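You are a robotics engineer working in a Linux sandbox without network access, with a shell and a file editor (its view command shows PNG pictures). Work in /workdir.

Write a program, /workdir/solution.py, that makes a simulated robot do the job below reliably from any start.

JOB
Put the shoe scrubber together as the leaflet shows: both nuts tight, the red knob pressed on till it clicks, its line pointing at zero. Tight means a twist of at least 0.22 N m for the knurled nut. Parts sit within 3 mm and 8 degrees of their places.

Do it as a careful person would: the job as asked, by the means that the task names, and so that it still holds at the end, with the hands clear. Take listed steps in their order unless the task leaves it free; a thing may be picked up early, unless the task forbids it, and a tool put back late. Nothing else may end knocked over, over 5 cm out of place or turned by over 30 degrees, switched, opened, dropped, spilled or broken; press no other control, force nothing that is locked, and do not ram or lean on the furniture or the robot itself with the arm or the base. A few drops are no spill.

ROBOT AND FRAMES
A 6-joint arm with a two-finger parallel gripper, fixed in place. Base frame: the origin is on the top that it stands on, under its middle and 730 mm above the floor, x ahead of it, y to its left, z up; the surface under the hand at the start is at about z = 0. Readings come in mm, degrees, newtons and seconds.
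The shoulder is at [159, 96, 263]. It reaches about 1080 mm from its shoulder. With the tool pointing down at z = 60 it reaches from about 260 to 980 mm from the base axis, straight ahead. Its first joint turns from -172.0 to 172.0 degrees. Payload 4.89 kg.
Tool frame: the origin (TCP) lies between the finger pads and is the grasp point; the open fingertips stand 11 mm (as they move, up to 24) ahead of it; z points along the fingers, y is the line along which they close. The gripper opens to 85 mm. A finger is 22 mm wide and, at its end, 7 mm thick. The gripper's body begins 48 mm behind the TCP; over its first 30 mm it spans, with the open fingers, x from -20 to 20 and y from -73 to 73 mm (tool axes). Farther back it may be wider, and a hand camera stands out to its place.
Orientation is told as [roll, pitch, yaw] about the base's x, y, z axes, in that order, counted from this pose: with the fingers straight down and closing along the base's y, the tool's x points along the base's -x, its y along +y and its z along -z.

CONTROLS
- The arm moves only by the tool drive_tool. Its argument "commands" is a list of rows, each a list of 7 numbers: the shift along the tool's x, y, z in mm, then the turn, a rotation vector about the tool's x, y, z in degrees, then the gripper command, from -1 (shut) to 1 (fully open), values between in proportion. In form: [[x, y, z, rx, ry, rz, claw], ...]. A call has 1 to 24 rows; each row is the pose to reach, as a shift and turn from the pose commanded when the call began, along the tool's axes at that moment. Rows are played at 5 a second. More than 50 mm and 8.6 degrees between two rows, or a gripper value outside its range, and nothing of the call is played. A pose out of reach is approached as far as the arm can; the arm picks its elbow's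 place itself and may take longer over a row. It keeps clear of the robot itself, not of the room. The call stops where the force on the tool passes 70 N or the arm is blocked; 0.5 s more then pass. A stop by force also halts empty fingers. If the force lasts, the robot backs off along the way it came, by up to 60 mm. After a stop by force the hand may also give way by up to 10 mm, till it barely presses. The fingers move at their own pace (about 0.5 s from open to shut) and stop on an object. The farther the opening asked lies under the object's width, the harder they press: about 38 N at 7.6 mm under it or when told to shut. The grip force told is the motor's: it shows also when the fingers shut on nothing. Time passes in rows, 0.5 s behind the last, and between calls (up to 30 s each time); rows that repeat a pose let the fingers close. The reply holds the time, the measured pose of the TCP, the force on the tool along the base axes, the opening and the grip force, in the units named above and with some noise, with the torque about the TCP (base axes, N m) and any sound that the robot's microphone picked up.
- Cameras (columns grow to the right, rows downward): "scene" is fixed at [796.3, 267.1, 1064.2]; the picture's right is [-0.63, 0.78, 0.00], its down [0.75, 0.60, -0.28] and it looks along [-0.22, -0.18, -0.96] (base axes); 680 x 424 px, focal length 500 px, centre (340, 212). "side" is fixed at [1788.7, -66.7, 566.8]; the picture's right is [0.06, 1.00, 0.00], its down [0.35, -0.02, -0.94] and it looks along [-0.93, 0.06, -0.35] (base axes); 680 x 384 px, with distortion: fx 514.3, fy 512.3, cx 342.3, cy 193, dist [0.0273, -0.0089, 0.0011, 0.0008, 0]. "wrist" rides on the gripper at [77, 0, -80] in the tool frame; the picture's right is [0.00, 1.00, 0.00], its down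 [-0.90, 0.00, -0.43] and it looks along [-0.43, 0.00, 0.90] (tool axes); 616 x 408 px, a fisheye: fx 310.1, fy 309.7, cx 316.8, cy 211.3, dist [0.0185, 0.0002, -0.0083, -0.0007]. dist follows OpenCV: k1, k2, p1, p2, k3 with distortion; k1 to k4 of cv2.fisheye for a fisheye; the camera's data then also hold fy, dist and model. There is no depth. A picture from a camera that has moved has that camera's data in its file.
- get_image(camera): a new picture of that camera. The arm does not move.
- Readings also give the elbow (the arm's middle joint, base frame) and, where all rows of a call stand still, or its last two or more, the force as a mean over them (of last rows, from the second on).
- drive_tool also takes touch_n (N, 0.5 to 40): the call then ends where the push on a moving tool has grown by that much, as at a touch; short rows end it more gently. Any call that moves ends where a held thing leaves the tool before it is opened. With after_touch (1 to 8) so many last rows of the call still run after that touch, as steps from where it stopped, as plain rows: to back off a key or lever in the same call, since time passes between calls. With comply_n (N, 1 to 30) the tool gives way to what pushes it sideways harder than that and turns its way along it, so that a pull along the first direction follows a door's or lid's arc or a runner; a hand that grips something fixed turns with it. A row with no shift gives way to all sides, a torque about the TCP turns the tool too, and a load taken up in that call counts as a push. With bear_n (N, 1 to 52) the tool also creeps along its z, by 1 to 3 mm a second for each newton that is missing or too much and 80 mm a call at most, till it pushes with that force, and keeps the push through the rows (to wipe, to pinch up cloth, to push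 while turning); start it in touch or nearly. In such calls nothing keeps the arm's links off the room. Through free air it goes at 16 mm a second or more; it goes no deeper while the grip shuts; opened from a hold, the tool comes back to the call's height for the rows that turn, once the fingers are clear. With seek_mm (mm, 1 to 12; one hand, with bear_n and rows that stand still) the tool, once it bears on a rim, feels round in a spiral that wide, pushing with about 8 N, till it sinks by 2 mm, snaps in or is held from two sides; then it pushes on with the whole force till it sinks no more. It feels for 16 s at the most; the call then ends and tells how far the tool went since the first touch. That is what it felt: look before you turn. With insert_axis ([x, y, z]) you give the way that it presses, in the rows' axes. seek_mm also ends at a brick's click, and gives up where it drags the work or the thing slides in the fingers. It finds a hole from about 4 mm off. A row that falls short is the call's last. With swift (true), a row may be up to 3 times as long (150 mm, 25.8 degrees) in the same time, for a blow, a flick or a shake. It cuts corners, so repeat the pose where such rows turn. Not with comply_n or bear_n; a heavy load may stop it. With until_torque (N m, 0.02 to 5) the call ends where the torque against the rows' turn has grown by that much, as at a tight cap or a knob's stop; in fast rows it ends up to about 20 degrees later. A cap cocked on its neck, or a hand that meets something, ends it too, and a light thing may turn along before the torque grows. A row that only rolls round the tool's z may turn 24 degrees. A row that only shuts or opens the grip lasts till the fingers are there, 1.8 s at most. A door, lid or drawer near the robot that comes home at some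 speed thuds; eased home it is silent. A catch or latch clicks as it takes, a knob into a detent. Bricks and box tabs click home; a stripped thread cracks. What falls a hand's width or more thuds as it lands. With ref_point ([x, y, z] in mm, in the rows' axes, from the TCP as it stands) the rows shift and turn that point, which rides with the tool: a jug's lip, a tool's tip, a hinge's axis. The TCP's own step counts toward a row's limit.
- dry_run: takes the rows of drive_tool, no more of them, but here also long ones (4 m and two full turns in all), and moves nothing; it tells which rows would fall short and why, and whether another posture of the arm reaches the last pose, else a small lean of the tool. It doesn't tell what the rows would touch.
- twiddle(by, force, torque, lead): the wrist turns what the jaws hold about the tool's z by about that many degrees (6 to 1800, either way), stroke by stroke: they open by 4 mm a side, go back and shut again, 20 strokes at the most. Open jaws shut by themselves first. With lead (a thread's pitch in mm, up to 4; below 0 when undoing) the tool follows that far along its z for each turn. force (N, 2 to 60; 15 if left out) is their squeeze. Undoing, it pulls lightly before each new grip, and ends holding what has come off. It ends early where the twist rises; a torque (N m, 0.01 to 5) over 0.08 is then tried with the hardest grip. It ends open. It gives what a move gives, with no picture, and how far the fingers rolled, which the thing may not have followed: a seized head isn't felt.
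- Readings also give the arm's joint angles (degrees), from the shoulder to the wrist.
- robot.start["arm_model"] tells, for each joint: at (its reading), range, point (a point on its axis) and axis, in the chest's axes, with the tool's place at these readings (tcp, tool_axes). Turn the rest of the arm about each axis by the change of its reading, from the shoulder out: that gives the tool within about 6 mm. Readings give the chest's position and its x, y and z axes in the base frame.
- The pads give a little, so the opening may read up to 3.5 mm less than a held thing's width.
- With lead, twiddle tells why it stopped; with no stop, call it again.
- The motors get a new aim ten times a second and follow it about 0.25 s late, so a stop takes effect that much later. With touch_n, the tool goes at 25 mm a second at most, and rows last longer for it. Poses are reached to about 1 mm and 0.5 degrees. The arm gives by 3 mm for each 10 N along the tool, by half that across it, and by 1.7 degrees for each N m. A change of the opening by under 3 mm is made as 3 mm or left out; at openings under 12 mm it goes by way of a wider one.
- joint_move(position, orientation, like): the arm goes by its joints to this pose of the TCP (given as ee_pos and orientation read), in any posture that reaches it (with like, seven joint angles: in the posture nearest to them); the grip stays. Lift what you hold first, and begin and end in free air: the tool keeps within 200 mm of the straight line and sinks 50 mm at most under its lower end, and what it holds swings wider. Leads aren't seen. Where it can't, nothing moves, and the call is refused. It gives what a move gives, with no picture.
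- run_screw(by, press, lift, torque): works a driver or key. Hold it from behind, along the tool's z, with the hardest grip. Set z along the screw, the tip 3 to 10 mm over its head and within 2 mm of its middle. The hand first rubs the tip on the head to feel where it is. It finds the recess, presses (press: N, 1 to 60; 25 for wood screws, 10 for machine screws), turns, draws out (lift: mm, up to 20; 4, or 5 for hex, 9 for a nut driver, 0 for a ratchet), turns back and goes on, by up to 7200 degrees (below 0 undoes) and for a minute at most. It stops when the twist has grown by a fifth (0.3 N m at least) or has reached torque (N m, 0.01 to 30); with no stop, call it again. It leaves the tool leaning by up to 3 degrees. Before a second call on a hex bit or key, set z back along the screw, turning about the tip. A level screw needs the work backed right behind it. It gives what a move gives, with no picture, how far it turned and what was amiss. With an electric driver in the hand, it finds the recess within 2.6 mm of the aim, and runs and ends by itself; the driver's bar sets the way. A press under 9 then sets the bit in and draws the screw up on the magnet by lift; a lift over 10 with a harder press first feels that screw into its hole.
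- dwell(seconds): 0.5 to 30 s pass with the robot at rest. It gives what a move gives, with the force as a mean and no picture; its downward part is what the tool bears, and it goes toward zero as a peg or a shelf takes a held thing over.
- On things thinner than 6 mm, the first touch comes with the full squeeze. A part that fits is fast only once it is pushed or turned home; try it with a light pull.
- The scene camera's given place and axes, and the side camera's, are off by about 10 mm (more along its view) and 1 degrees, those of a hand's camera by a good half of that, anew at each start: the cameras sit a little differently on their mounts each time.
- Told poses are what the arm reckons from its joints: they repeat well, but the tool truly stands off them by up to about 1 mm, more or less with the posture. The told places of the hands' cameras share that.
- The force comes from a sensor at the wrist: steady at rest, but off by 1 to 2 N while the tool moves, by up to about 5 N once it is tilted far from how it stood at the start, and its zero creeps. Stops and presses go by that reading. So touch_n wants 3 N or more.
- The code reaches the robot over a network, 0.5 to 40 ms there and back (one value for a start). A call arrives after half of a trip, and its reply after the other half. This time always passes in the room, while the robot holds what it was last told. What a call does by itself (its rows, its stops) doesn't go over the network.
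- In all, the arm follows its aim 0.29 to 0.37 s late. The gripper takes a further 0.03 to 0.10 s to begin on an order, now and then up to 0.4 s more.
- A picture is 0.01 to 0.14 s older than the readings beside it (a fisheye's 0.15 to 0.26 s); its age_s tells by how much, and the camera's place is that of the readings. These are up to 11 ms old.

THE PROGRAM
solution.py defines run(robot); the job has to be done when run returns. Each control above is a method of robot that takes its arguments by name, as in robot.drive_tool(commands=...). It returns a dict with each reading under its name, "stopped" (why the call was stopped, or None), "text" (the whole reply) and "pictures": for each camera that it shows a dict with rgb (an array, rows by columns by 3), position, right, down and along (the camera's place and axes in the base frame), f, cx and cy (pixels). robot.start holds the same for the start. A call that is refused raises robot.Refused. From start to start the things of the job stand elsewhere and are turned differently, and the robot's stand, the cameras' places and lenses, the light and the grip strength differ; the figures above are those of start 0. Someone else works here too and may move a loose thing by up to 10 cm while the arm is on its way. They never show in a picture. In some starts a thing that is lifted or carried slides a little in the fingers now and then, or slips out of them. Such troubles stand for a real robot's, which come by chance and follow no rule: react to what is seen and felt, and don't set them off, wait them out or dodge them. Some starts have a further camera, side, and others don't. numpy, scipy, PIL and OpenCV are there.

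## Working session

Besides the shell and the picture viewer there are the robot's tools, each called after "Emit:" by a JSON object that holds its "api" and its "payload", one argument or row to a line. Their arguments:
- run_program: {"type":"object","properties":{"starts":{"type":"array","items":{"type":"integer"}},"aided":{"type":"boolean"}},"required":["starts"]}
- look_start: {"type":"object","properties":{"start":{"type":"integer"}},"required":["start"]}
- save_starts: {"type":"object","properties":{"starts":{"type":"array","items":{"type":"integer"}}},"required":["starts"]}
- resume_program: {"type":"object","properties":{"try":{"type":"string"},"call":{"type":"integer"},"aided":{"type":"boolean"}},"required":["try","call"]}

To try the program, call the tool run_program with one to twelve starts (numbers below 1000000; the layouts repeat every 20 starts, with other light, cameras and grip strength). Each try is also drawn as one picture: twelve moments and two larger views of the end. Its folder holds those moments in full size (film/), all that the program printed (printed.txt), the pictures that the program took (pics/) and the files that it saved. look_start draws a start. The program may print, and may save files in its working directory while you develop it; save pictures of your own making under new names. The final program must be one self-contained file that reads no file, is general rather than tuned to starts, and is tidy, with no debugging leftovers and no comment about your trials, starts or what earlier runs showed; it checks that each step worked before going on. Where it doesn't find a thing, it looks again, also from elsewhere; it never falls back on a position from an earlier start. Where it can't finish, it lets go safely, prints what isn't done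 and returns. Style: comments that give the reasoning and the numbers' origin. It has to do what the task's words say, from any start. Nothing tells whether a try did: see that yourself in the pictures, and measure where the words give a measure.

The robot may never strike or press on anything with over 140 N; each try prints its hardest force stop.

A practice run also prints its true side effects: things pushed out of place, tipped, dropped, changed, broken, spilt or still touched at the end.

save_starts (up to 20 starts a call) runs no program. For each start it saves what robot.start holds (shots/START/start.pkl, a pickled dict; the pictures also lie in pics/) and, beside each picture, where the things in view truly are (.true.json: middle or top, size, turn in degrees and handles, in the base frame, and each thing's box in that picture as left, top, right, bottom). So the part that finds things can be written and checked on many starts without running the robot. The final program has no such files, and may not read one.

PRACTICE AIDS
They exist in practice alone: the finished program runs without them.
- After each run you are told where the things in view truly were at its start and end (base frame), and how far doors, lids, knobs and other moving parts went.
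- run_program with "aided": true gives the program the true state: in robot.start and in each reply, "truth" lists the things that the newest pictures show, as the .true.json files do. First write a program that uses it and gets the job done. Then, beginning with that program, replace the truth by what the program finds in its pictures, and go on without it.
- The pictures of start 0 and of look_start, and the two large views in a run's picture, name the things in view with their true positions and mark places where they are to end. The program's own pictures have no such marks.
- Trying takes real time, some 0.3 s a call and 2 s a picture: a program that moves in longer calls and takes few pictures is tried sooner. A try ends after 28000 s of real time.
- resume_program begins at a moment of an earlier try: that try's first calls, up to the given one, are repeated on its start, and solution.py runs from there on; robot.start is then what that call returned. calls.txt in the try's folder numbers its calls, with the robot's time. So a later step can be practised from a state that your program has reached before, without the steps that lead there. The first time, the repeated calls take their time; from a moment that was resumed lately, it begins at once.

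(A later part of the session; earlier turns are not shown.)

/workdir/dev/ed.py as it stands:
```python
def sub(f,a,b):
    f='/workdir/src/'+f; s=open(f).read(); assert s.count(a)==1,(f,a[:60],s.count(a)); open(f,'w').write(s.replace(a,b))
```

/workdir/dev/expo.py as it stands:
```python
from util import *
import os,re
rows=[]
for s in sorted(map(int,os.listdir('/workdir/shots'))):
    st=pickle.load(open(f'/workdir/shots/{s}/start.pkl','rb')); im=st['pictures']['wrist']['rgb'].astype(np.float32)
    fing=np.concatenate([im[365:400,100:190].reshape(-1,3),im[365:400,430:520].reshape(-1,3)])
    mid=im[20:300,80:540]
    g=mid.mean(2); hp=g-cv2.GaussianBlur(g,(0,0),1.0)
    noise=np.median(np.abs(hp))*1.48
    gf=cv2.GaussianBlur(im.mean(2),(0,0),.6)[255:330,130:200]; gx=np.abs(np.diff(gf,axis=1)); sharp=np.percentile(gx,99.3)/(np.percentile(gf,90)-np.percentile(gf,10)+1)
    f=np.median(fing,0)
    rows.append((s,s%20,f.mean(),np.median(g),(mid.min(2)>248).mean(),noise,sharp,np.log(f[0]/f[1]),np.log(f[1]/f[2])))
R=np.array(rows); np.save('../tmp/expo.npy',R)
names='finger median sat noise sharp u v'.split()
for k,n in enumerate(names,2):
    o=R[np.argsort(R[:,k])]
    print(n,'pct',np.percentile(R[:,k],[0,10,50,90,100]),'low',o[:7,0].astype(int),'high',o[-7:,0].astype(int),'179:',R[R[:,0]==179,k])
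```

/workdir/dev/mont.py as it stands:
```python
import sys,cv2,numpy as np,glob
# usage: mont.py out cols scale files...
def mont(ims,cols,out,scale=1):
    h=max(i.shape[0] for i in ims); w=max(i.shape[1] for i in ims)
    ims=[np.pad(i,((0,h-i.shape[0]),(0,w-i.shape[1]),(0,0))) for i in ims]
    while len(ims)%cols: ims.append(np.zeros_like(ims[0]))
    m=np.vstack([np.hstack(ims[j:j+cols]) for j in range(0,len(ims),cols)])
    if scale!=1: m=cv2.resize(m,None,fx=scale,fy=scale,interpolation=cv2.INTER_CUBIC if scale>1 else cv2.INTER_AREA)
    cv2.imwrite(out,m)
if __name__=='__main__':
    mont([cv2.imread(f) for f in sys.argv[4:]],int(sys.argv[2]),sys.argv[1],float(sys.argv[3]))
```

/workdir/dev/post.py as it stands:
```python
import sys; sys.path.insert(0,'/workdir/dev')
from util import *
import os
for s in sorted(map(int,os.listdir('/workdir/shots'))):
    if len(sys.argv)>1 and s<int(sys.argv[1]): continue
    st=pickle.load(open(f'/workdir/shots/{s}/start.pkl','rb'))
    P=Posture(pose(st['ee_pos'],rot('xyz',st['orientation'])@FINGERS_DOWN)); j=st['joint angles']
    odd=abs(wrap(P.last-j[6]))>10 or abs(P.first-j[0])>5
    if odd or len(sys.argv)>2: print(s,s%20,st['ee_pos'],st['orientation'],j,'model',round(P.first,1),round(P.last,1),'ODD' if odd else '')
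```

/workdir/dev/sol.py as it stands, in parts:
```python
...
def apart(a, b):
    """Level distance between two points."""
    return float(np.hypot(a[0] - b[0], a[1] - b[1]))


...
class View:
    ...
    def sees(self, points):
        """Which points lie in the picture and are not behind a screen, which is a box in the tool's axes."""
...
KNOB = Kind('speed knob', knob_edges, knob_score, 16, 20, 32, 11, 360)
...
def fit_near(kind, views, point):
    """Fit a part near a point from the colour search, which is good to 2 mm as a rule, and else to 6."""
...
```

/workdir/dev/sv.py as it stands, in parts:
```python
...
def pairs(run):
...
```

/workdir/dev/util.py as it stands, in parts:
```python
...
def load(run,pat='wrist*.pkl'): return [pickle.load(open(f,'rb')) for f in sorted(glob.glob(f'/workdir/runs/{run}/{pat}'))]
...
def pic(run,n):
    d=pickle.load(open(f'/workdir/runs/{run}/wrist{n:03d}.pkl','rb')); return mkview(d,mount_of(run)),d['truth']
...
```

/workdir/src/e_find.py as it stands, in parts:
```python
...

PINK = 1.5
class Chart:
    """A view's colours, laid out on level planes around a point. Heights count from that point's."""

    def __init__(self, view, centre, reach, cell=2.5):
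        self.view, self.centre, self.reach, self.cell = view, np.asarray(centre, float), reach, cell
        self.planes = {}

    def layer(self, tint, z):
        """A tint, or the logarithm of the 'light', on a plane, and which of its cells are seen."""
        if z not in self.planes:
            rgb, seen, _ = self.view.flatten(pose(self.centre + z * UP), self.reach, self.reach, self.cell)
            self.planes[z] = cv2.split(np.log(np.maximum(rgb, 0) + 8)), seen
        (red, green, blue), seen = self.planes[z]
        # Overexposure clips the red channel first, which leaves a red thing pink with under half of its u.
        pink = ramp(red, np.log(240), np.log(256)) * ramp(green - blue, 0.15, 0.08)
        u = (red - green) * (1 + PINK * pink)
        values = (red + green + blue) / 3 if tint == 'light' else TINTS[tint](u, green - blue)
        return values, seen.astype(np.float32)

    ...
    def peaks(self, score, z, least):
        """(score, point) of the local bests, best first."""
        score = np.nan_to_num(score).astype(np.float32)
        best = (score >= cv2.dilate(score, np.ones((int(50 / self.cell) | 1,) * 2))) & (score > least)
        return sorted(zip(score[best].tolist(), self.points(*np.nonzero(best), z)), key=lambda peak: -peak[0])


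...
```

```bash
cd /workdir/dev; python3 - <<'E'
from ed import sub
sub('e_find.py','''PINK = 1.5
class Chart:''','''class Chart:''')
sub('e_find.py','(1 + PINK * pink)','(1 + 1.5 * pink)')
E
./build.sh; cat > w4.py <<'E'
from sv import *
sol.log=lambda *a:None
for run in ('036_start179','037_start179'):
  for a,b,spot in pairs(run):
    (v,t),(w,_)=pic(run,a),pic(run,b); c=[384,468,10]
    if np.abs(spot[:2]-c[:2]).max()<240 and all(x.sees(np.array([c],float))[0] for x in (v,w)):
        ch=[Chart(x,[*spot[:2],0],260) for x in (v,w)]
        pk=[(round(s,2),p) for s,p in ch[0].peaks(np.minimum(*map(KNOB.score,ch)),22,0.05) if apart(p,c)<12]
        print(run,a,spot[:2].round(),[(s,round(fit_near(KNOB,[v,w],p).share,2)) for s,p in pk])
E
python3 w4.py | tail -14
```

```text
036_start179 281 [483. 296.] [(0.92, 0.63)]
036_start179 319 [484. 297.] [(0.89, 0.54)]
036_start179 359 [483. 296.] [(0.92, 0.56)]
```

Emit:
{"api": "save_starts", "payload": {
  "starts": [300,301,302,303,304,305,306,307,308,309,310,311,312,313,314,315,316,317,318,319]
}}

```text
shots/300: start.pkl, pics/000_scene.true.json, pics/000_wrist.true.json, pics/000_side.true.json
shots/301: start.pkl, pics/000_scene.true.json, pics/000_wrist.true.json, pics/000_side.true.json
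shots/302: start.pkl, pics/000_scene.true.json, pics/000_wrist.true.json, pics/000_side.true.json
shots/303: start.pkl, pics/000_scene.true.json, pics/000_wrist.true.json, pics/000_side.true.json
shots/304: start.pkl, pics/000_scene.true.json, pics/000_wrist.true.json, pics/000_side.true.json
shots/305: start.pkl, pics/000_scene.true.json, pics/000_wrist.true.json, pics/000_side.true.json
shots/306: start.pkl, pics/000_scene.true.json, pics/000_wrist.true.json, pics/000_side.true.json
shots/307: start.pkl, pics/000_scene.true.json, pics/000_wrist.true.json, pics/000_side.true.json
shots/308: start.pkl, pics/000_scene.true.json, pics/000_wrist.true.json, pics/000_side.true.json
shots/309: start.pkl, pics/000_scene.true.json, pics/000_wrist.true.json, pics/000_side.true.json
shots/310: start.pkl, pics/000_scene.true.json, pics/000_wrist.true.json, pics/000_side.true.json
shots/311: start.pkl, pics/000_scene.true.json, pics/000_wrist.true.json, pics/000_side.true.json
shots/312: start.pkl, pics/000_scene.true.json, pics/000_wrist.true.json, pics/000_side.true.json
shots/313: start.pkl, pics/000_scene.true.json, pics/000_wrist.true.json, pics/000_side.true.json
shots/314: start.pkl, pics/000_scene.true.json, pics/000_wrist.true.json, pics/000_side.true.json
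shots/315: start.pkl, pics/000_scene.true.json, pics/000_wrist.true.json, pics/000_side.true.json
shots/316: start.pkl, pics/000_scene.true.json, pics/000_wrist.true.json, pics/000_side.true.json
shots/317: start.pkl, pics/000_scene.true.json, pics/000_wrist.true.json, pics/000_side.true.json
shots/318: start.pkl, pics/000_scene.true.json, pics/000_wrist.true.json, pics/000_side.true.json
shots/319: start.pkl, pics/000_scene.true.json, pics/000_wrist.true.json, pics/000_side.true.json
```

Emit:
{"api": "save_starts", "payload": {
  "starts": [320,321,323,324,325,328,333,339,340,341,343,344,345,348,353,359,363,364,379,399]
}}

```text
shots/320: start.pkl, pics/000_scene.true.json, pics/000_wrist.true.json, pics/000_side.true.json
shots/321: start.pkl, pics/000_scene.true.json, pics/000_wrist.true.json, pics/000_side.true.json
shots/323: start.pkl, pics/000_scene.true.json, pics/000_wrist.true.json, pics/000_side.true.json
shots/324: start.pkl, pics/000_scene.true.json, pics/000_wrist.true.json, pics/000_side.true.json
shots/325: start.pkl, pics/000_scene.true.json, pics/000_wrist.true.json, pics/000_side.true.json
shots/328: start.pkl, pics/000_scene.true.json, pics/000_wrist.true.json, pics/000_side.true.json
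shots/333: start.pkl, pics/000_scene.true.json, pics/000_wrist.true.json, pics/000_side.true.json
shots/339: start.pkl, pics/000_scene.true.json, pics/000_wrist.true.json, pics/000_side.true.json
shots/340: start.pkl, pics/000_scene.true.json, pics/000_wrist.true.json, pics/000_side.true.json
shots/341: start.pkl, pics/000_scene.true.json, pics/000_wrist.true.json, pics/000_side.true.json
shots/343: start.pkl, pics/000_scene.true.json, pics/000_wrist.true.json, pics/000_side.true.json
shots/344: start.pkl, pics/000_scene.true.json, pics/000_wrist.true.json, pics/000_side.true.json
shots/345: start.pkl, pics/000_scene.true.json, pics/000_wrist.true.json, pics/000_side.true.json
shots/348: start.pkl, pics/000_scene.true.json, pics/000_wrist.true.json, pics/000_side.true.json
shots/353: start.pkl, pics/000_scene.true.json, pics/000_wrist.true.json, pics/000_side.true.json
shots/359: start.pkl, pics/000_scene.true.json, pics/000_wrist.true.json, pics/000_side.true.json
shots/363: start.pkl, pics/000_scene.true.json, pics/000_wrist.true.json, pics/000_side.true.json
shots/364: start.pkl, pics/000_scene.true.json, pics/000_wrist.true.json, pics/000_side.true.json
shots/379: start.pkl, pics/000_scene.true.json, pics/000_wrist.true.json, pics/000_side.true.json
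shots/399: start.pkl, pics/000_scene.true.json, pics/000_wrist.true.json, pics/000_side.true.json
```

```bash
cd /workdir/dev; python3 expo.py; python3 post.py 300; python3 - <<'E'
import numpy as np,cv2,pickle
from mont import mont
R=np.load('../tmp/expo.npy')
o=R[np.argsort(-(R[:,3]/197+R[:,4]/.14*.5))][:12]; print(o[:,[0,1,2,3,4]].round(2).tolist())
ims=[]
for s in o[:,0].astype(int):
    im=pickle.load(open(f'/workdir/shots/{s}/start.pkl','rb'))['pictures']['wrist']['rgb'][...,::-1].copy()
    cv2.putText(im,str(s),(4,30),0,1,(0,0,255),2); ims.append(im)
mont(ims,4,'../tmp/w.png',0.5)
E
```

```text
finger pct [28.33 32.6  43.   56.73 75.  ] low [280 204 270   0 285 328 307] high [201 271  36 226 291   3 316] 179: [66.]
median pct [ 66.33  96.87 118.33 148.47 197.  ] low [251  11   6 211 206  22 239] high [224 315 247 295 209 201 179] 179: [197.]
sat pct [0.   0.   0.   0.03 0.14] low [ 0  3  6  7 13 14 11] high [263 273 300  28   4 264 179] 179: [0.14]
noise pct [0.84 1.19 1.62 2.26 2.97] low [ 11   6 206 239 218 290  26] high [339 348 216 345 225 341   1] 179: [1.68]
sharp pct [0.15 0.26 0.35 0.45 0.68] low [328   7 312 315 309  38 229] high [ 19 300 201  23 285 314 292] 179: [0.36]
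u pct [-0.21 -0.02  0.03  0.09  0.19] low [313   7 241  34 213  30 252] high [  0 320  12  25 306 224 328] 179: [-0.02]
v pct [-0.11 -0.06  0.    0.05  0.18] low [213  30 227 313   7 310 302] high [  4 202  20 261 307 328 228] 179: [-0.06]
[[179.0, 19.0, 66.0, 197.0, 0.14], [264.0, 4.0, 46.0, 141.33, 0.09], [201.0, 1.0, 69.67, 187.67, 0.0], [8.0, 8.0, 55.67, 153.67, 0.05], [4.0, 4.0, 53.67, 126.0, 0.08], [273.0, 13.0, 49.67, 133.0, 0.07], [263.0, 3.0, 58.67, 130.67, 0.06], [28.0, 8.0, 40.67, 121.33, 0.07], [300.0, 0.0, 45.67, 124.33, 0.07], [304.0, 4.0, 43.33, 131.33, 0.06], [224.0, 4.0, 55.67, 154.33, 0.02], [209.0, 9.0, 45.67, 170.33, 0.0]]
```

View /workdir/tmp/w.png

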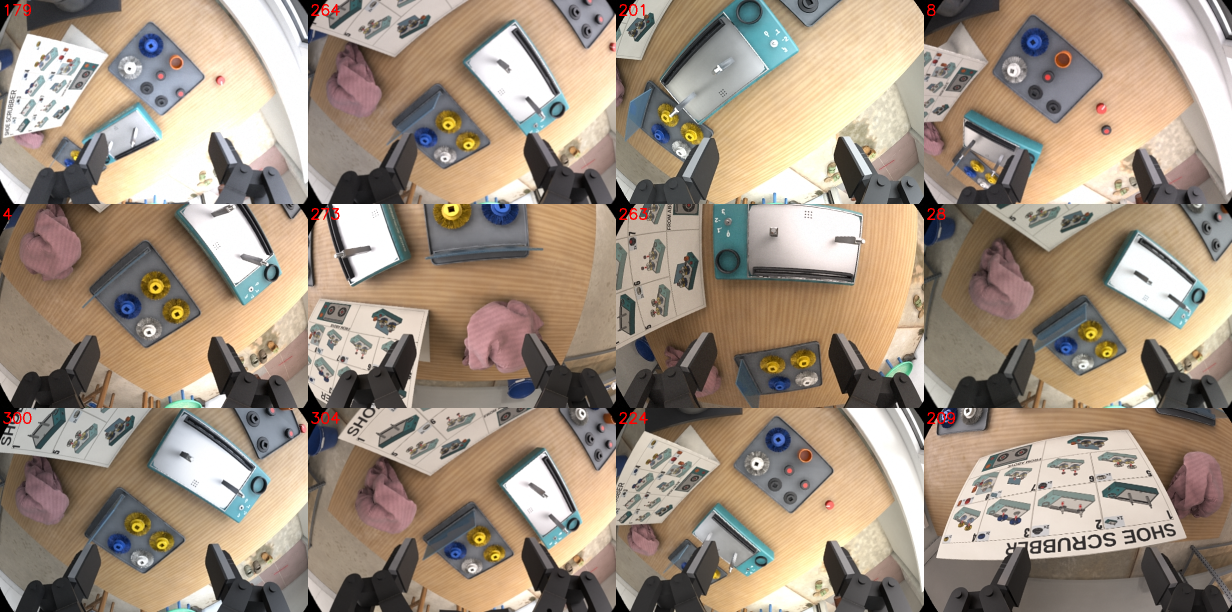

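Emit:
{"api": "run_program", "payload": {
  "starts": [179,328,313,316,307,312,315,341,264,314],
  "aided": true
}}

```text
start 179: the program ran to its end; ended at 329 s after 180 calls; force stops 0; side effects: none; picture: runs/040_start179/film.png
truly, at the start (base frame, mm): scrubber base middle [625.0, 72.0, 82.0], turned -58.0 degrees; seal collar middle [418.0, 195.0, 11.0], turned 145.0 degrees; blue brush disc middle [855.0, -270.0, 17.0], turned 146.0 degrees; yellow brush disc middle [854.0, -123.0, 17.0], turned 126.0 degrees; white brush disc middle [338.0, 139.0, 17.0], turned 155.0 degrees; seal collar middle [471.0, 248.0, 11.0], turned 120.0 degrees; blue brush disc middle [263.0, 214.0, 17.0], turned 120.0 degrees; yellow brush disc middle [781.0, -194.0, 17.0], turned 139.0 degrees; white brush disc middle [928.0, -199.0, 17.0], turned 112.0 degrees; splash guard middle [752.0, -296.0, 59.0], turned 134.0 degrees; soap cup middle [317.0, 296.0, 27.0], turned 135.0 degrees; knurled nut middle [367.0, 246.0, 15.0], turned 135.0 degrees; knurled nut middle [433.0, 317.0, 15.0], turned -52.0 degrees; speed knob middle [384.0, 468.0, 10.0], turned -72.0 degrees
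truly, at the end (base frame, mm): scrubber base middle [625.0, 72.0, 82.0], turned -58.0 degrees; blue brush disc middle [560.0, 149.0, 85.0], turned -146.0 degrees; yellow brush disc middle [854.0, -123.0, 17.0], turned 126.0 degrees; white brush disc middle [338.0, 139.0, 17.0], turned 155.0 degrees; seal collar middle [629.0, 39.0, 65.0], turned 120.0 degrees; blue brush disc middle [263.0, 214.0, 17.0], turned 120.0 degrees; yellow brush disc middle [781.0, -194.0, 17.0], turned 139.0 degrees; white brush disc middle [928.0, -199.0, 17.0], turned 112.0 degrees; splash guard middle [752.0, -296.0, 59.0], turned 134.0 degrees; soap cup middle [317.0, 296.0, 27.0], turned 135.0 degrees; knurled nut middle [367.0, 246.0, 15.0], turned 135.0 degrees; knurled nut middle [433.0, 317.0, 15.0], turned -52.0 degrees; speed knob middle [384.0, 468.0, 10.0], turned -72.0 degrees; shoe scrubber leaflet middle [374.0, -153.0, 133.0], turned 136.0 degrees
Stopped, as no blue brush disc was found. Not done: blue brush disc, yellow brush disc, yellow brush disc, white brush disc, white brush disc, knurled nut, knurled nut, splash guard, speed knob, soap cup.

start 328: the program ran to its end; ended at 1140 s after 542 calls; force stops 0; side effects: none; picture: runs/040_start328/film.png
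truly, at the start (base frame, mm): scrubber base middle [610.0, 18.0, 82.0], turned 62.0 degrees; seal collar middle [403.0, 196.0, 11.0], turned 148.0 degrees; blue brush disc middle [849.0, -274.0, 17.0], turned 139.0 degrees; yellow brush disc middle [868.0, -128.0, 17.0], turned 119.0 degrees; white brush disc middle [326.0, 136.0, 17.0], turned 158.0 degrees; seal collar middle [454.0, 251.0, 11.0], turned 123.0 degrees; blue brush disc middle [248.0, 208.0, 17.0], turned 123.0 degrees; yellow brush disc middle [786.0, -189.0, 17.0], turned 132.0 degrees; white brush disc middle [931.0, -213.0, 17.0], turned 105.0 degrees; splash guard middle [744.0, -287.0, 59.0], turned 127.0 degrees; soap cup middle [297.0, 292.0, 27.0], turned 138.0 degrees; knurled nut middle [350.0, 244.0, 15.0], turned 138.0 degrees; knurled nut middle [537.0, 426.0, 11.0], turned 81.0 degrees; speed knob middle [457.0, 404.0, 10.0], turned 57.0 degrees; shoe scrubber leaflet middle [332.0, -190.0, 133.0], turned 123.0 degrees
truly, at the end (base frame, mm): scrubber base middle [610.0, 18.0, 82.0], turned 62.0 degrees; seal collar middle [576.0, -77.0, 65.0], turned 151.0 degrees; blue brush disc middle [576.0, -77.0, 85.0], turned 150.0 degrees; yellow brush disc middle [576.0, -77.0, 111.0], turned 152.0 degrees; white brush disc middle [576.0, -77.0, 137.0], turned 151.0 degrees; seal collar middle [636.0, 38.0, 65.0], turned 62.0 degrees; blue brush disc middle [636.0, 39.0, 85.0], turned 62.0 degrees; yellow brush disc middle [636.0, 38.0, 111.0], turned 153.0 degrees; white brush disc middle [636.0, 38.0, 137.0], turned 150.0 degrees; splash guard middle [538.0, 16.0, 113.0], turned -118.0 degrees; soap cup middle [631.0, 148.0, 81.0], turned -11.0 degrees; knurled nut middle [636.0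, 38.0, 161.0], turned 125.0 degrees; knurled nut middle [576.0, -77.0, 161.0], turned 11.0 degrees; speed knob middle [703.0, 110.0, 70.0], turned 60.0 degrees; shoe scrubber leaflet middle [332.0, -190.0, 133.0], turned 123.0 degrees
Attempt 1: the soap cup is not where it was.
The shoe scrubber is put together.

start 313: the program ran to its end; ended at 236 s after 120 calls; force stops 0; side effects: none; picture: runs/040_start313/film.png
truly, at the start (base frame, mm): scrubber base middle [309.0, -438.0, 82.0], turned -162.0 degrees; seal collar middle [318.0, -730.0, 11.0], turned -90.0 degrees; blue brush disc middle [321.0, -107.0, 17.0], turned -72.0 degrees; yellow brush disc middle [231.0, -223.0, 17.0], turned -92.0 degrees; white brush disc middle [410.0, -763.0, 17.0], turned -80.0 degrees; seal collar middle [244.0, -717.0, 11.0], turned -115.0 degrees; blue brush disc middle [392.0, -867.0, 17.0], turned -115.0 degrees; yellow brush disc middle [332.0, -213.0, 17.0], turned -79.0 degrees; white brush disc middle [220.0, -118.0, 17.0], turned -106.0 degrees; splash guard middle [418.0, -150.0, 59.0], turned -84.0 degrees; soap cup middle [294.0, -871.0, 27.0], turned -100.0 degrees; knurled nut middle [306.0, -801.0, 15.0], turned -100.0 degrees; knurled nut middle [232.0, -788.0, 15.0], turned -100.0 degrees; speed knob middle [204.0, -870.0, 14.0], turned 59.0 degrees
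truly, at the end (base frame, mm): scrubber base middle [309.0, -438.0, 82.0], turned -162.0 degrees; seal collar middle [318.0, -730.0, 11.0], turned -90.0 degrees; blue brush disc middle [321.0, -107.0, 17.0], turned -72.0 degrees; yellow brush disc middle [231.0, -223.0, 17.0], turned -92.0 degrees; white brush disc middle [410.0, -763.0, 17.0], turned -80.0 degrees; seal collar middle [244.0, -717.0, 11.0], turned -115.0 degrees; blue brush disc middle [392.0, -867.0, 17.0], turned -115.0 degrees; yellow brush disc middle [332.0, -213.0, 17.0], turned -79.0 degrees; white brush disc middle [220.0, -118.0, 17.0], turned -106.0 degrees; splash guard middle [418.0, -150.0, 59.0], turned -84.0 degrees; soap cup middle [294.0, -871.0, 27.0], turned -100.0 degrees; knurled nut middle [306.0, -801.0, 15.0], turned -100.0 degrees; knurled nut middle [232.0, -788.0, 15.0], turned -100.0 degrees; speed knob middle [204.0, -870.0, 14.0], turned 59.0 degrees; shoe scrubber leaflet middle [645.0, -500.0, 133.0], turned -96.0 degrees; dark brush tray middle [307.0, -162.0, 9.0], turned -84.0 degrees
Stopped, as no seal collar was found. Not done: seal collar, seal collar, blue brush disc, blue brush disc, yellow brush disc, yellow brush disc, white brush disc, white brush disc, knurled nut, knurled nut, splash guard, speed knob, soap cup.

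start 316: the program ran to its end; ended at 1055 s after 493 calls; force stops 0; side effects: none; picture: runs/040_start316/film.png
truly, at the start (base frame, mm): scrubber base middle [517.0, 523.0, 82.0], turned 58.0 degrees; seal collar middle [263.0, 428.0, 11.0], turned -170.0 degrees; blue brush disc middle [901.0, 400.0, 17.0], turned -168.0 degrees; yellow brush disc middle [795.0, 501.0, 17.0], turned 172.0 degrees; white brush disc middle [245.0, 332.0, 17.0], turned -160.0 degrees; seal collar middle [263.0, 503.0, 11.0], turned 165.0 degrees; blue brush disc middle [139.0, 332.0, 17.0], turned 165.0 degrees; yellow brush disc middle [795.0, 399.0, 17.0], turned -175.0 degrees; white brush disc middle [901.0, 502.0, 17.0], turned 158.0 degrees; splash guard middle [849.0, 307.0, 59.0], turned -180.0 degrees; soap cup middle [120.0, 429.0, 27.0], turned 180.0 degrees; knurled nut middle [191.0, 428.0, 15.0], turned 180.0 degrees; knurled nut middle [168.0, 564.0, 13.0], turned -10.0 degrees; speed knob middle [118.0, 679.0, 10.0], turned 73.0 degrees; dark parts tray middle [193.0, 410.0, 6.0], turned 180.0 degrees
truly, at the end (base frame, mm): scrubber base middle [516.0, 523.0, 82.0], turned 58.0 degrees; seal collar middle [475.0, 431.0, 65.0], turned 150.0 degrees; blue brush disc middle [544.0, 541.0, 85.0], turned 148.0 degrees; yellow brush disc middle [475.0, 431.0, 111.0], turned 147.0 degrees; white brush disc middle [544.0, 541.0, 137.0], turned -125.0 degrees; seal collar middle [544.0, 540.0, 65.0], turned 148.0 degrees; blue brush disc middle [475.0, 431.0, 85.0], turned 149.0 degrees; yellow brush disc middle [544.0, 541.0, 111.0], turned -122.0 degrees; white brush disc middle [475.0, 431.0, 137.0], turned 147.0 degrees; splash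 guard middle [445.0, 526.0, 113.0], turned -122.0 degrees; soap cup middle [547.0, 650.0, 81.0], turned 14.0 degrees; knurled nut middle [544.0, 541.0, 161.0], turned 179.0 degrees; knurled nut middle [475.0, 431.0, 161.0], turned -57.0 degrees; speed knob middle [616.0, 607.0, 70.0], turned 58.0 degrees
The shoe scrubber is put together.

start 307: the program ran to its end; ended at 1149 s after 540 calls; force stops 0; side effects: none; picture: runs/040_start307/film.png
truly, at the start (base frame, mm): scrubber base middle [342.0, -456.0, 82.0], turned 88.0 degrees; seal collar middle [319.0, -691.0, 11.0], turned -80.0 degrees; blue brush disc middle [336.0, -93.0, 17.0], turned -71.0 degrees; yellow brush disc middle [247.0, -210.0, 17.0], turned -91.0 degrees; white brush disc middle [415.0, -708.0, 17.0], turned -70.0 degrees; seal collar middle [244.0, -691.0, 11.0], turned -105.0 degrees; blue brush disc middle [415.0, -814.0, 17.0], turned -105.0 degrees; yellow brush disc middle [348.0, -198.0, 17.0], turned -78.0 degrees; white brush disc middle [235.0, -105.0, 17.0], turned -105.0 degrees; splash guard middle [433.0, -134.0, 59.0], turned -83.0 degrees; soap cup middle [319.0, -834.0, 27.0], turned -90.0 degrees; knurled nut middle [319.0, -763.0, 15.0], turned -90.0 degrees; knurled nut middle [258.0, -766.0, 15.0], turned 28.0 degrees; speed knob middle [127.0, -784.0, 10.0], turned -101.0 degrees; dark parts tray middle [337.0, -761.0, 6.0], turned -90.0 degrees
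truly, at the end (base frame, mm): scrubber base middle [342.0, -456.0, 82.0], turned 88.0 degrees; seal collar middle [353.0, -556.0, 65.0], turned 86.0 degrees; yellow brush disc middle [357.0, -426.0, 111.0], turned -92.0 degrees; white brush disc middle [353.0, -556.0, 137.0], turned -93.0 degrees; seal collar middle [357.0, -426.0, 65.0], turned -91.0 degrees; blue brush disc middle [353.0, -556.0, 85.0], turned -88.0 degrees; yellow brush disc middle [353.0, -557.0, 111.0], turned -91.0 degrees; white brush disc middle [357.0, -427.0, 137.0], turned -93.0 degrees; splash guard middle [279.0, -489.0, 113.0], turned -92.0 degrees; soap cup middle [304.0, -331.0, 81.0], turned -92.0 degrees; knurled nut middle [357.0, -426.0, 161.0], turned -103.0 degrees; knurled nut middle [353.0, -556.0, 161.0], turned -24.0 degrees; speed knob middle [386.0, -333.0, 70.0], turned 89.0 degrees; shoe scrubber leaflet middle [645.0, -508.0, 133.0], turned -84.0 degrees; dark parts tray middle [337.0, -762.0, 6.0], turned -90.0 degrees
Attempt 1: the part slipped out of the fingers.
Attempt 1: the splash guard is not where it was.
The shoe scrubber is put together.

start 312: the program ran to its end; ended at 1111 s after 526 calls; force stops 0; side effects: none; picture: runs/040_start312/film.png
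truly, at the start (base frame, mm): scrubber base middle [234.0, -498.0, 82.0], turned 171.0 degrees; seal collar middle [200.0, -776.0, 11.0], turned 38.0 degrees; blue brush disc middle [295.0, -156.0, 17.0], turned -81.0 degrees; yellow brush disc middle [188.0, -258.0, 17.0], turned -101.0 degrees; white brush disc middle [363.0, -757.0, 17.0], turned -70.0 degrees; seal collar middle [229.0, -659.0, 7.0], turned -126.0 degrees; blue brush disc middle [363.0, -863.0, 17.0], turned -105.0 degrees; yellow brush disc middle [290.0, -262.0, 17.0], turned -88.0 degrees; white brush disc middle [193.0, -152.0, 17.0], turned -115.0 degrees; splash guard middle [384.0, -213.0, 59.0], turned -93.0 degrees; soap cup middle [267.0, -883.0, 27.0], turned -90.0 degrees; knurled nut middle [267.0, -812.0, 15.0], turned -90.0 degrees; knurled nut middle [85.0, -816.0, 11.0], turned -87.0 degrees; speed knob middle [14.0, -845.0, 10.0], turned 145.0 degrees
truly, at the end (base frame, mm): scrubber base middle [234.0, -497.0, 82.0], turned 171.0 degrees; seal collar middle [207.0, -479.0, 65.0], turned 83.0 degrees; blue brush disc middle [207.0, -479.0, 85.0], turned -99.0 degrees; yellow brush disc middle [207.0, -479.0, 111.0], turned -99.0 degrees; white brush disc middle [335.0, -500.0, 137.0], turned -99.0 degrees; blue brush disc middle [335.0, -499.0, 85.0], turned -97.0 degrees; yellow brush disc middle [336.0, -500.0, 111.0], turned -99.0 degrees; white brush disc middle [207.0, -479.0, 137.0], turned 169.0 degrees; splash guard middle [259.0, -564.0, 113.0], turned -9.0 degrees; soap cup middle [105.0, -519.0, 81.0], turned -3.0 degrees; knurled nut middle [207.0, -479.0, 161.0], turned -155.0 degrees; knurled nut middle [335.0, -499.0, 161.0], turned -74.0 degrees;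 speed knob middle [118.0, -438.0, 70.0], turned 172.0 degrees; dark brush tray middle [273.0, -208.0, 9.0], turned -93.0 degrees; shoe scrubber leaflet middle [609.0, -541.0, 133.0], turned -87.0 degrees
Attempt 1: the part slipped out of the fingers.
The shoe scrubber is put together.

start 315: the program ran to its end; ended at 1114 s after 499 calls; force stops 0; side effects: none; picture: runs/040_start315/film.png
truly, at the start (base frame, mm): scrubber base middle [167.0, -517.0, 82.0], turned -25.0 degrees; seal collar middle [267.0, -740.0, 11.0], turned -80.0 degrees; blue brush disc middle [295.0, -148.0, 17.0], turned -76.0 degrees; yellow brush disc middle [197.0, -258.0, 17.0], turned -96.0 degrees; white brush disc middle [363.0, -757.0, 17.0], turned -70.0 degrees; seal collar middle [192.0, -740.0, 11.0], turned -105.0 degrees; blue brush disc middle [363.0, -863.0, 17.0], turned -105.0 degrees; yellow brush disc middle [299.0, -254.0, 17.0], turned -83.0 degrees; white brush disc middle [193.0, -152.0, 17.0], turned -110.0 degrees; splash guard middle [389.0, -198.0, 59.0], turned -88.0 degrees; soap cup middle [267.0, -883.0, 27.0], turned -90.0 degrees; knurled nut middle [267.0, -812.0, 15.0], turned -90.0 degrees; knurled nut middle [167.0, -853.0, 15.0], turned 45.0 degrees; speed knob middle [35.0, -888.0, 10.0], turned 16.0 degrees
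truly, at the end (base frame, mm): scrubber base middle [167.0, -516.0, 82.0], turned -26.0 degrees; seal collar middle [71.0, -486.0, 65.0], turned -115.0 degrees; blue brush disc middle [188.0, -542.0, 85.0], turned -116.0 degrees; yellow brush disc middle [188.0, -542.0, 111.0], turned -116.0 degrees; white brush disc middle [70.0, -486.0, 137.0], turned -116.0 degrees; blue brush disc middle [70.0, -486.0, 85.0], turned -116.0 degrees; yellow brush disc middle [71.0, -485.0, 111.0], turned -116.0 degrees; white brush disc middle [188.0, -542.0, 137.0], turned 154.0 degrees; splash guard middle [162.0, -445.0, 113.0], turned -26.0 degrees; soap cup middle [297.0, -532.0, 81.0], turned 170.0 degrees; knurled nut middle [188.0, -542.0, 161.0], turned -101.0 degrees; knurled nut middle [71.0, -486.0, 161.0], turned 23.0 degrees; speed knob middle [261.0, -606.0, 70.0], turned -26.0 degrees
The shoe scrubber is put together.

start 341: the program ran to its end; ended at 1166 s after 535 calls; force stops 0; side effects: scrub knob on the floor; picture: runs/040_start341/film.png
truly, at the start (base frame, mm): scrubber base middle [609.0, 43.0, 82.0], turned 126.0 degrees; seal collar middle [418.0, 195.0, 11.0], turned 145.0 degrees; blue brush disc middle [844.0, -250.0, 17.0], turned 150.0 degrees; yellow brush disc middle [834.0, -103.0, 17.0], turned 130.0 degrees; white brush disc middle [338.0, 139.0, 17.0], turned 155.0 degrees; seal collar middle [471.0, 248.0, 11.0], turned 120.0 degrees; blue brush disc middle [263.0, 214.0, 17.0], turned 120.0 degrees; yellow brush disc middle [765.0, -179.0, 17.0], turned 143.0 degrees; white brush disc middle [912.0, -174.0, 17.0], turned 116.0 degrees; splash guard middle [742.0, -282.0, 59.0], turned 138.0 degrees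; soap cup middle [317.0, 296.0, 27.0], turned 135.0 degrees; knurled nut middle [367.0, 246.0, 15.0], turned 135.0 degrees; knurled nut middle [420.0, 299.0, 15.0], turned 135.0 degrees; speed knob middle [349.0, 431.0, 10.0], turned 66.0 degrees; shoe scrubber leaflet middle [357.0, -168.0, 133.0], turned 136.0 degrees
truly, at the end (base frame, mm): scrubber base middle [609.0, 43.0, 82.0], turned 125.0 degrees; seal collar middle [678.0, -31.0, 65.0], turned 35.0 degrees; blue brush disc middle [603.0, 76.0, 85.0], turned -144.0 degrees; yellow brush disc middle [603.0, 75.0, 111.0], turned 125.0 degrees; white brush disc middle [679.0, -31.0, 137.0], turned 124.0 degrees; seal collar middle [603.0, 76.0, 65.0], turned 128.0 degrees; blue brush disc middle [678.0, -30.0, 85.0], turned 124.0 degrees; yellow brush disc middle [678.0, -30.0, 111.0], turned 125.0 degrees; white brush disc middle [603.0, 75.0, 137.0], turned 123.0 degrees; splash guard middle [579.0, -22.0, 113.0], turned 126.0 degrees; soap cup middle [317.0, 296.0, 27.0], turned 135.0 degrees; knurled nut middle [678.0, -30.0, 161.0], turned 124.0 degrees; knurled nut middle [603.0, 76.0, 161.0], turned 91.0 degrees; speed knob middle [798.0, 5.0, -714.0], turned -39.0 degrees; shoe scrubber leaflet middle [357.0, -168.0, 133.0], turned 136.0 degrees
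Attempt 1: the part slipped out of the fingers.
Attempt 1: the part slipped out of the fingers.
Stopped, as no speed knob was found. Not done: speed knob, soap cup.

start 264: the program ran to its end; ended at 1115 s after 521 calls; force stops 0; side effects: none; picture: runs/040_start264/film.png
truly, at the start (base frame, mm): scrubber base middle [620.0, 54.0, 82.0], turned 42.0 degrees; seal collar middle [383.0, 225.0, 11.0], turned 148.0 degrees; blue brush disc middle [819.0, -244.0, 17.0], turned 140.0 degrees; yellow brush disc middle [835.0, -97.0, 17.0], turned 120.0 degrees; white brush disc middle [307.0, 165.0, 17.0], turned 158.0 degrees; seal collar middle [433.0, 281.0, 11.0], turned 123.0 degrees; blue brush disc middle [227.0, 235.0, 17.0], turned 123.0 degrees; yellow brush disc middle [754.0, -160.0, 17.0], turned 133.0 degrees; white brush disc middle [900.0, -181.0, 17.0], turned 106.0 degrees; splash guard middle [714.0, -258.0, 59.0], turned 128.0 degrees; soap cup middle [276.0, 320.0, 27.0], turned 138.0 degrees; knurled nut middle [329.0, 273.0, 15.0], turned 138.0 degrees; knurled nut middle [379.0, 329.0, 15.0], turned 138.0 degrees; speed knob middle [457.0, 433.0, 10.0], turned -171.0 degrees; shoe scrubber leaflet middle [344.0, -194.0, 133.0], turned 125.0 degrees; dark brush tray middle [803.0, -190.0, 9.0], turned 128.0 degrees
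truly, at the end (base frame, mm): scrubber base middle [620.0, 54.0, 82.0], turned 42.0 degrees; seal collar middle [651.0, 64.0, 65.0], turned 132.0 degrees; blue brush disc middle [651.0, 64.0, 85.0], turned -137.0 degrees; yellow brush disc middle [652.0, 64.0, 111.0], turned 131.0 degrees; white brush disc middle [652.0, 64.0, 137.0], turned 131.0 degrees; seal collar middle [554.0, -23.0, 65.0], turned 131.0 degrees; blue brush disc middle [554.0, -23.0, 85.0], turned 43.0 degrees; yellow brush disc middle [554.0, -23.0, 111.0], turned 131.0 degrees; white brush disc middle [555.0, -23.0, 137.0], turned 132.0 degrees; splash guard middle [552.0, 78.0, 113.0], turned -138.0 degrees; soap cup middle [685.0, 168.0, 81.0], turned -30.0 degrees; knurled nut middle [651.0, 64.0, 161.0], turned 140.0 degrees; knurled nut middle [554.0, -23.0, 161.0], turned 78.0 degrees; speed knob middle [739.0, 107.0, 70.0], turned 41.0 degrees; shoe scrubber leaflet middle [344.0, -194.0, 133.0], turned 125.0 degrees; dark brush tray middle [803.0, -189.0, 9.0], turned 128.0 degrees
Attempt 1: the part slipped out of the fingers.
The shoe scrubber is put together.

start 314: the program ran to its end; ended at 1696 s after 929 calls; force stops 0; side effects: none; picture: runs/040_start314/film.png
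truly, at the start (base frame, mm): scrubber base middle [230.0, -495.0, 82.0], turned -172.0 degrees; seal collar middle [273.0, -758.0, 11.0], turned -79.0 degrees; blue brush disc middle [290.0, -149.0, 17.0], turned -77.0 degrees; yellow brush disc middle [189.0, -256.0, 17.0], turned -97.0 degrees; white brush disc middle [369.0, -774.0, 17.0], turned -69.0 degrees; seal collar middle [198.0, -758.0, 11.0], turned -104.0 degrees; blue brush disc middle [370.0, -880.0, 17.0], turned -104.0 degrees; yellow brush disc middle [291.0, -255.0, 17.0], turned -84.0 degrees; white brush disc middle [188.0, -150.0, 17.0], turned -111.0 degrees; splash guard middle [383.0, -200.0, 59.0], turned -89.0 degrees; soap cup middle [274.0, -901.0, 27.0], turned -89.0 degrees; knurled nut middle [274.0, -830.0, 15.0], turned -89.0 degrees; knurled nut middle [110.0, -874.0, 11.0], turned -95.0 degrees; speed knob middle [57.0, -818.0, 10.0], turned 159.0 degrees; dark brush tray middle [271.0, -202.0, 9.0], turned -89.0 degrees
truly, at the end (base frame, mm): scrubber base middle [230.0, -495.0, 82.0], turned -172.0 degrees; seal collar middle [199.0, -485.0, 65.0], turned -82.0 degrees; blue brush disc middle [199.0, -485.0, 85.0], turned -82.0 degrees; yellow brush disc middle [198.0, -485.0, 111.0], turned -82.0 degrees; white brush disc middle [327.0, -467.0, 137.0], turned -80.0 degrees; seal collar middle [327.0, -467.0, 65.0], turned -172.0 degrees; blue brush disc middle [327.0, -467.0, 85.0], turned -82.0 degrees; yellow brush disc middle [327.0, -467.0, 111.0], turned -83.0 degrees; white brush disc middle [188.0, -150.0, 17.0], turned -111.0 degrees; splash guard middle [383.0, -200.0, 59.0], turned -89.0 degrees; soap cup middle [274.0, -901.0, 27.0], turned -89.0 degrees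; knurled nut middle [274.0, -830.0, 15.0], turned -89.0 degrees; knurled nut middle [110.0, -874.0, 11.0], turned -95.0 degrees; speed knob middle [57.0, -818.0, 10.0], turned 159.0 degrees; shoe scrubber leaflet middle [581.0, -608.0, 133.0], turned -85.0 degrees; dark brush tray middle [271.0, -202.0, 9.0], turned -89.0 degrees
Attempt 1: the blue brush disc is not where it was.
Attempt 1: the white brush disc is not where it was.
Attempt 2: the white brush disc is not where it was.
Attempt 3: the white brush disc is not where it was.
Attempt 4: the white brush disc is not where it was.
Attempt 5: the white brush disc is not where it was.
Attempt 6: the white brush disc is not where it was.
Attempt 7: the white brush disc is not where it was.
Attempt 8: the white brush disc is not where it was.
Stopped, as 8 attempts failed. Not done: white brush disc, knurled nut, knurled nut, splash guard, speed knob, soap cup.
```

```bash
cd /workdir; echo 314; grep -n "TROUBLE\|^measure\|^grip \|seen white" runs/040_start314/log.txt | tail -44 | head -22 | cut -c1-150; echo 179; grep -n "seen blue\|^grip " runs/040_start179/log.txt | cut -c1-150; echo 313; grep -n "  seen [^g]" runs/040_start313/log.txt | cut -c1-150 | head -20; echo 341; grep -n -B14 -A3 "TROUBLE" runs/040_start341/log.txt | grep -v "dry\|PIC" | cut -c1-190
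```

```text
314
564:  seen white brush disc 0.99 [ 183.31 -150.6 ] fit [ 184.77 -149.78   29.52] 0.88 ERR [-3.2  0.2 -0.5] yaw 2 tilt 0
611:grip white brush disc 74 330 -24 10
616:measure [ 184.78 -150.32   31.09] -20.5 0.68 tilted 2.5 0.67 newest 0.31 ERR [-3.2 -0.3  1.1] yaw 0 tilt 0
617:TROUBLE the white brush disc is not where it was
623:  seen white brush disc 0.95 [ 184.77 -152.28] fit [ 185.09 -150.91   30.22] 0.9 ERR [-2.9 -0.9  0.2] yaw 1 tilt 0
670:  seen white brush disc 0.97 [ 184.21 -152.58] fit [ 184.72 -150.97   30.  ] 0.88 ERR [-3.3 -1.   0. ] yaw -0 tilt 0
677:  seen white brush disc 0.95 [ 185.36 -151.24] fit [ 184.77 -149.95   29.85] 0.84 ERR [-3.2  0.  -0.2] yaw 1 tilt 0
732:  seen white brush disc 0.67 [ 186.71 -157.58] fit [ 187.13 -152.62   31.86] 0.95 ERR [-0.9 -2.6  1.9] yaw -0 tilt 0
739:  seen white brush disc 0.99 [ 185.49 -150.89] fit [ 184.82 -149.5    29.31] 0.84 ERR [-3.2  0.5 -0.7] yaw 1 tilt 0
783:grip white brush disc 156 330 -24 10
788:measure [ 185.33 -150.88   30.72] -21.0 0.7 tilted 2.6 0.72 newest 0.38 ERR [-2.7 -0.9  0.7] yaw 0 tilt 0
789:TROUBLE the white brush disc is not where it was
795:  seen white brush disc 0.93 [ 184.82 -152.  ] fit [ 184.88 -151.25   30.44] 0.88 ERR [-3.1 -1.3  0.4] yaw 1 tilt 0
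843:  seen white brush disc 0.95 [ 184.21 -152.58] fit [ 184.72 -151.42   30.62] 0.82 ERR [-3.3 -1.4  0.6] yaw 0 tilt 0
849:  seen white brush disc 0.99 [ 185.36 -151.24] fit [ 184.77 -151.04   33.26] 0.89 ERR [-3.2 -1.   3.3] yaw -0 tilt 0
904:  seen white brush disc 0.71 [ 184.21 -157.58] fit [ 186.71 -152.66   31.14] 0.95 ERR [-1.3 -2.7  1.1] yaw 1 tilt 0
911:  seen white brush disc 0.99 [ 185.17 -151.19] fit [ 184.63 -149.46   28.52] 0.82 ERR [-3.4  0.5 -1.5] yaw 1 tilt 0
954:grip white brush disc 144 330 -24 10
959:measure [ 184.71 -150.38   31.77] -21.0 0.68 tilted 2.0 0.7 newest 0.34 ERR [-3.3 -0.4  1.8] yaw 0 tilt 0
960:TROUBLE the white brush disc is not where it was
966:  seen white brush disc 0.98 [ 184.63 -151.96] fit [ 184.85 -151.22   30.17] 0.87 ERR [-3.1 -1.2  0.2] yaw -0 tilt 0
1014:  seen white brush disc 0.98 [ 184.21 -150.08] fit [ 184.89 -150.56   30.69] 0.86 ERR [-3.1 -0.6  0.7] yaw 0 tilt 0
179
29:  seen blue brush disc 1.0 [ 854.81 -267.95] fit [ 854.06 -269.09   29.6 ] 0.85 ERR [-0.9  0.9 -0.4] yaw -2 tilt 0
38:  seen blue brush disc 0.72 [266.93 205.7 ] fit [267.4  200.94  26.73] 0.3 ERR [  4.4 -13.1  -3.3] yaw -1 tilt 0
45:grip seal collar 1 15 0 10
51:grip seal collar 1 15 0 10
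91:  seen blue brush disc 1.0 [ 854.61 -267.52] fit [ 854.07 -268.93   29.31] 0.89 ERR [-0.9  1.1 -0.7] yaw -0 tilt 0
105:grip seal collar 3 330 0 10
111:grip seal collar 3 330 0 10
149:  seen blue brush disc 1.0 [ 854.07 -268.93] fit [ 854.31 -269.34   27.72] 0.84 ERR [-0.7  0.7 -2.3] yaw -0 tilt 0
156:grip blue brush disc 2 300 0 10
162:grip blue brush disc 2 300 0 10
313
27:  seen blue brush disc 1.0 [ 391.75 -865.08] fit [ 391.99 -866.24   28.37] 0.96 ERR [-0.   0.8 -1.6] yaw -1 tilt 0
28:  seen soap cup 0.45 [ 294.25 -872.58] fit [ 294.31 -872.43   46.98] 0.51 ERR [ 0.3 -1.4 -3. ] yaw 0 tilt 0
29:  seen speed knob 0.56 [ 209.25 -865.08] fit [ 206.17 -867.57   24.44] 0.65 ERR [2.2 2.4 0.4] yaw 10 tilt 0
30:  seen knurled nut 0.55 [ 231.75 -785.08] fit [ 232.2  -787.28   24.69] 0.84 ERR [ 0.2  0.7 -1.3] yaw 0 tilt 0
31:  seen knurled nut 0.5 [ 306.75 -797.58] fit [ 306.17 -799.79   25.  ] 0.9 ERR [ 0.2  1.2 -1. ] yaw 0 tilt 0
32:  seen white brush disc 0.61 [ 409.25 -762.58] fit [ 409.95 -761.76   28.75] 0.88 ERR [-0.1  1.2 -1.3] yaw 0 tilt 0
54:  seen blue brush disc 1.0 [ 321.75 -105.08] fit [ 320.59 -106.85   28.94] 0.83 ERR [-0.4  0.1 -1.1] yaw -1 tilt 0
55:  seen yellow brush disc 0.97 [ 331.75 -212.58] fit [ 331.66 -212.04   29.64] 0.85 ERR [-0.3  1.  -0.4] yaw 0 tilt 0
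56:  seen yellow brush disc 0.97 [ 231.75 -222.58] fit [ 230.27 -222.49   28.28] 0.89 ERR [-0.7  0.5 -1.7] yaw -1 tilt 0
57:  seen white brush disc 0.76 [ 219.25 -120.08] fit [ 219.19 -117.4    28.69] 0.78 ERR [-0.8  0.6 -1.3] yaw -0 tilt 0
69:  seen blue brush disc 1.0 [ 391.75 -865.08] fit [ 391.75 -866.32   28.35] 0.9 ERR [-0.2  0.7 -1.7] yaw -0 tilt 0
70:  seen speed knob 0.77 [ 206.75 -870.08] fit [ 203.81 -870.4    24.04] 0.72 ERR [-0.2 -0.4  0. ] yaw -12 tilt 0
71:  seen knurled nut 0.63 [ 231.75 -787.58] fit [ 232.   -787.38   24.54] 0.8 ERR [ 0.   0.6 -1.5] yaw 0 tilt 0
72:  seen knurled nut 0.63 [ 306.75 -797.58] fit [ 306.05 -799.87   24.68] 0.88 ERR [ 0.   1.1 -1.3] yaw 0 tilt 0
73:  seen knurled nut 0.31 [ 549.25 -637.58] fit [ 548.69 -640.38   24.63] 0.21 ERR [242.7 160.6  -1.4] yaw 0 tilt 0
74:  seen white brush disc 0.63 [ 409.25 -762.58] fit [ 409.52 -761.81   28.8 ] 0.85 ERR [-0.5  1.2 -1.2] yaw 0 tilt 0
85:  seen blue brush disc 1.0 [ 391.75 -865.08] fit [ 391.47 -866.18   29.25] 0.92 ERR [-0.5  0.8 -0.7] yaw 2 tilt 0
86:  seen speed knob 0.77 [ 204.25 -872.58] fit [ 203.52 -871.17   22.7 ] 0.74 ERR [-0.5 -1.2 -1.3] yaw -11 tilt 0
87:  seen knurled nut 0.73 [ 306.75 -797.58] fit [ 306.27 -800.14   24.22] 0.76 ERR [ 0.3  0.9 -1.8] yaw 0 tilt 0
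88:  seen knurled nut 0.72 [ 231.75 -787.58] fit [ 232.31 -787.58   24.44] 0.8 ERR [ 0.3  0.4 -1.6] yaw 0 tilt 0
341
296-  #186 drive 12  t 309.4 [845.3, -55.1, 153.9] [-0.3, -0.2, -14.8] F [0.24, 0.62, -0.01] Tz 0.0 w 84.7 0.0 j -13.7 47.8 1.1  
298-measure [ 833.29 -102.84   29.58] 39.5 0.86 tilted 1.3 0.87 newest 0.88 ERR [-0.7  0.2 -0.4] yaw -0 tilt 0
300-grip yellow brush disc 1 345 0 10
301-  #189 drive 10  t 312.7 [833.2, -102.2, 75.7] [0.2, 0.0, -15.3] F [0.12, 0.09, -0.36] Tz 0.02 w 52.1 0.0 j -17.5 52.1 -2.1  
303-measure [ 833.43 -102.51   29.72] 39.5 0.78 tilted 1.6 0.75 newest 0.72 ERR [-0.6  0.5 -0.3] yaw -1 tilt 0
304-  #191 drive 7 {'touch_n': 10} t 314.9 [833.4, -102.2, 42.8] [0.2, 0.1, -14.8] F [-0.5, 0.8, 0.0] Tz 0.01 w 52.1 0.0 j -17.5 54.7 -2.6  
305-  #192 drive 4  t 316.6 [833.6, -102.2, 42.8] [0.1, 0.0, -14.8] F [-0.55, 0.8, 1.6] Tz 0.01 w 31.5 50.9 j -17.5 54.7 -2.6  
307-gripped [ 0.53  0.6  -0.01  0.    0.    0.5 ] 0.64 ERR [-0.5  1.3 -0.3] yaw -0 tilt 0
308-  #194 drive 8  t 318.1 [833.5, -102.7, 92.1] [0.1, 0.0, -14.8] F [0.1, 0.3, -0.3] Tz -0.01 w 0.0 40.9 j -17.5 50.9 -2.7 STOP stopped in row 6: the held thing left the tool; the commande
309:TROUBLE the part slipped out of the fingers
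310-  #195 drive 4  t 319.8 [833.5, -102.7, 92.1] [0.1, 0.0, -14.8] F [0.1, 0.65, -0.23] Tz -0.01 w 16.0 0.0 j -17.5 50.9 -2.7  
311-  #196 drive 7  t 321.9 [833.3, -102.5, 141.9] [0.1, 0.0, -14.8] F [-0.31, 0.28, -0.34] Tz -0.02 w 16.0 0.1 j -17.5 47.5 -2.7  
312-  #197 drive 13  t 325.6 [819.9, -146.1, 329.9] [0.1, -0.2, -17.2] F [-0.21, 0.86, 0.07] Tz 0.01 w 85.1 0.1 j -20.9 39.4 -3.7  
--
675-measure [348.83 430.65  19.87] 66.2 0.96 tilted 2.0 0.94 newest 0.93 ERR [-0.2 -0.3 -0.1] yaw 0 tilt 0
677-grip speed knob 10 255 0 10
678-  #442 drive 10  t 995.6 [349.4, 430.8, 70.4] [0.0, -0.2, -105.2] F [0.07, 0.37, -0.14] Tz -0.01 w 54.0 0.2 j 41.2 26.7 146.4  
680-measure [348.95 430.66  19.97] 66.1 0.9 tilted 1.2 0.92 newest 0.89 ERR [-0.1 -0.3 -0. ] yaw 0 tilt 0
681-  #444 drive 7 {'touch_n': 10} t 998.1 [349.1, 430.3, 37.0] [0.0, -0.2, -105.2] F [-0.4, 0.0, 0.4] Tz -0.01 w 54.0 0.0 j 41.2 31.2 146.4  
682-  #445 drive 4  t 999.8 [349.1, 430.3, 37.0] [0.0, -0.2, -104.8] F [-0.23, -0.07, 0.49] Tz -0.01 w 31.5 50.5 j 41.2 31.2 146.0  
684-gripped [-0.1  -0.74 -0.   -0.   -0.    1.34] 0.85 ERR [ 0.6  0.3 -0. ] yaw 1 tilt 0
685-  #447 drive 8  t 1002.3 [348.1, 430.8, 86.4] [0.2, 0.3, -105.3] F [0.12, -0.3, -0.16] Tz -0.05 w 31.5 50.5 j 41.2 24.4 146.6  
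687-held [ 0.61  0.17  0.41 -0.75  0.05  0.21] 0.96 0.96 ERR [-0.2  0.5 -0.2] yaw 2 tilt 1
688-  #449 drive 18  t 1005.5 [536.1, 240.4, 234.8] [-0.5, 0.2, -60.1] F [0.3, 0.1, -0.2] Tz -0.02 w 0.0 41.5 j 12.2 11.2 72.3 STOP stopped in row 13: the held thing left the tool; the comma
689:TROUBLE the part slipped out of the fingers
690-  #450 drive 4  t 1007.1 [536.1, 240.5, 234.8] [-0.5, 0.2, -60.1] F [0.08, 0.36, -0.16] Tz -0.02 w 16.0 0.1 j 12.2 11.2 72.3  {'heard': 'thud, thud'}
691-  #451 drive 18  t 1011.9 [545.5, 196.9, 330.2] [-0.1, 0.0, 12.1] F [-0.56, 0.33, -0.13] Tz -0.03 w 85.1 0.0 j 7.3 4.3 -4.8  
```

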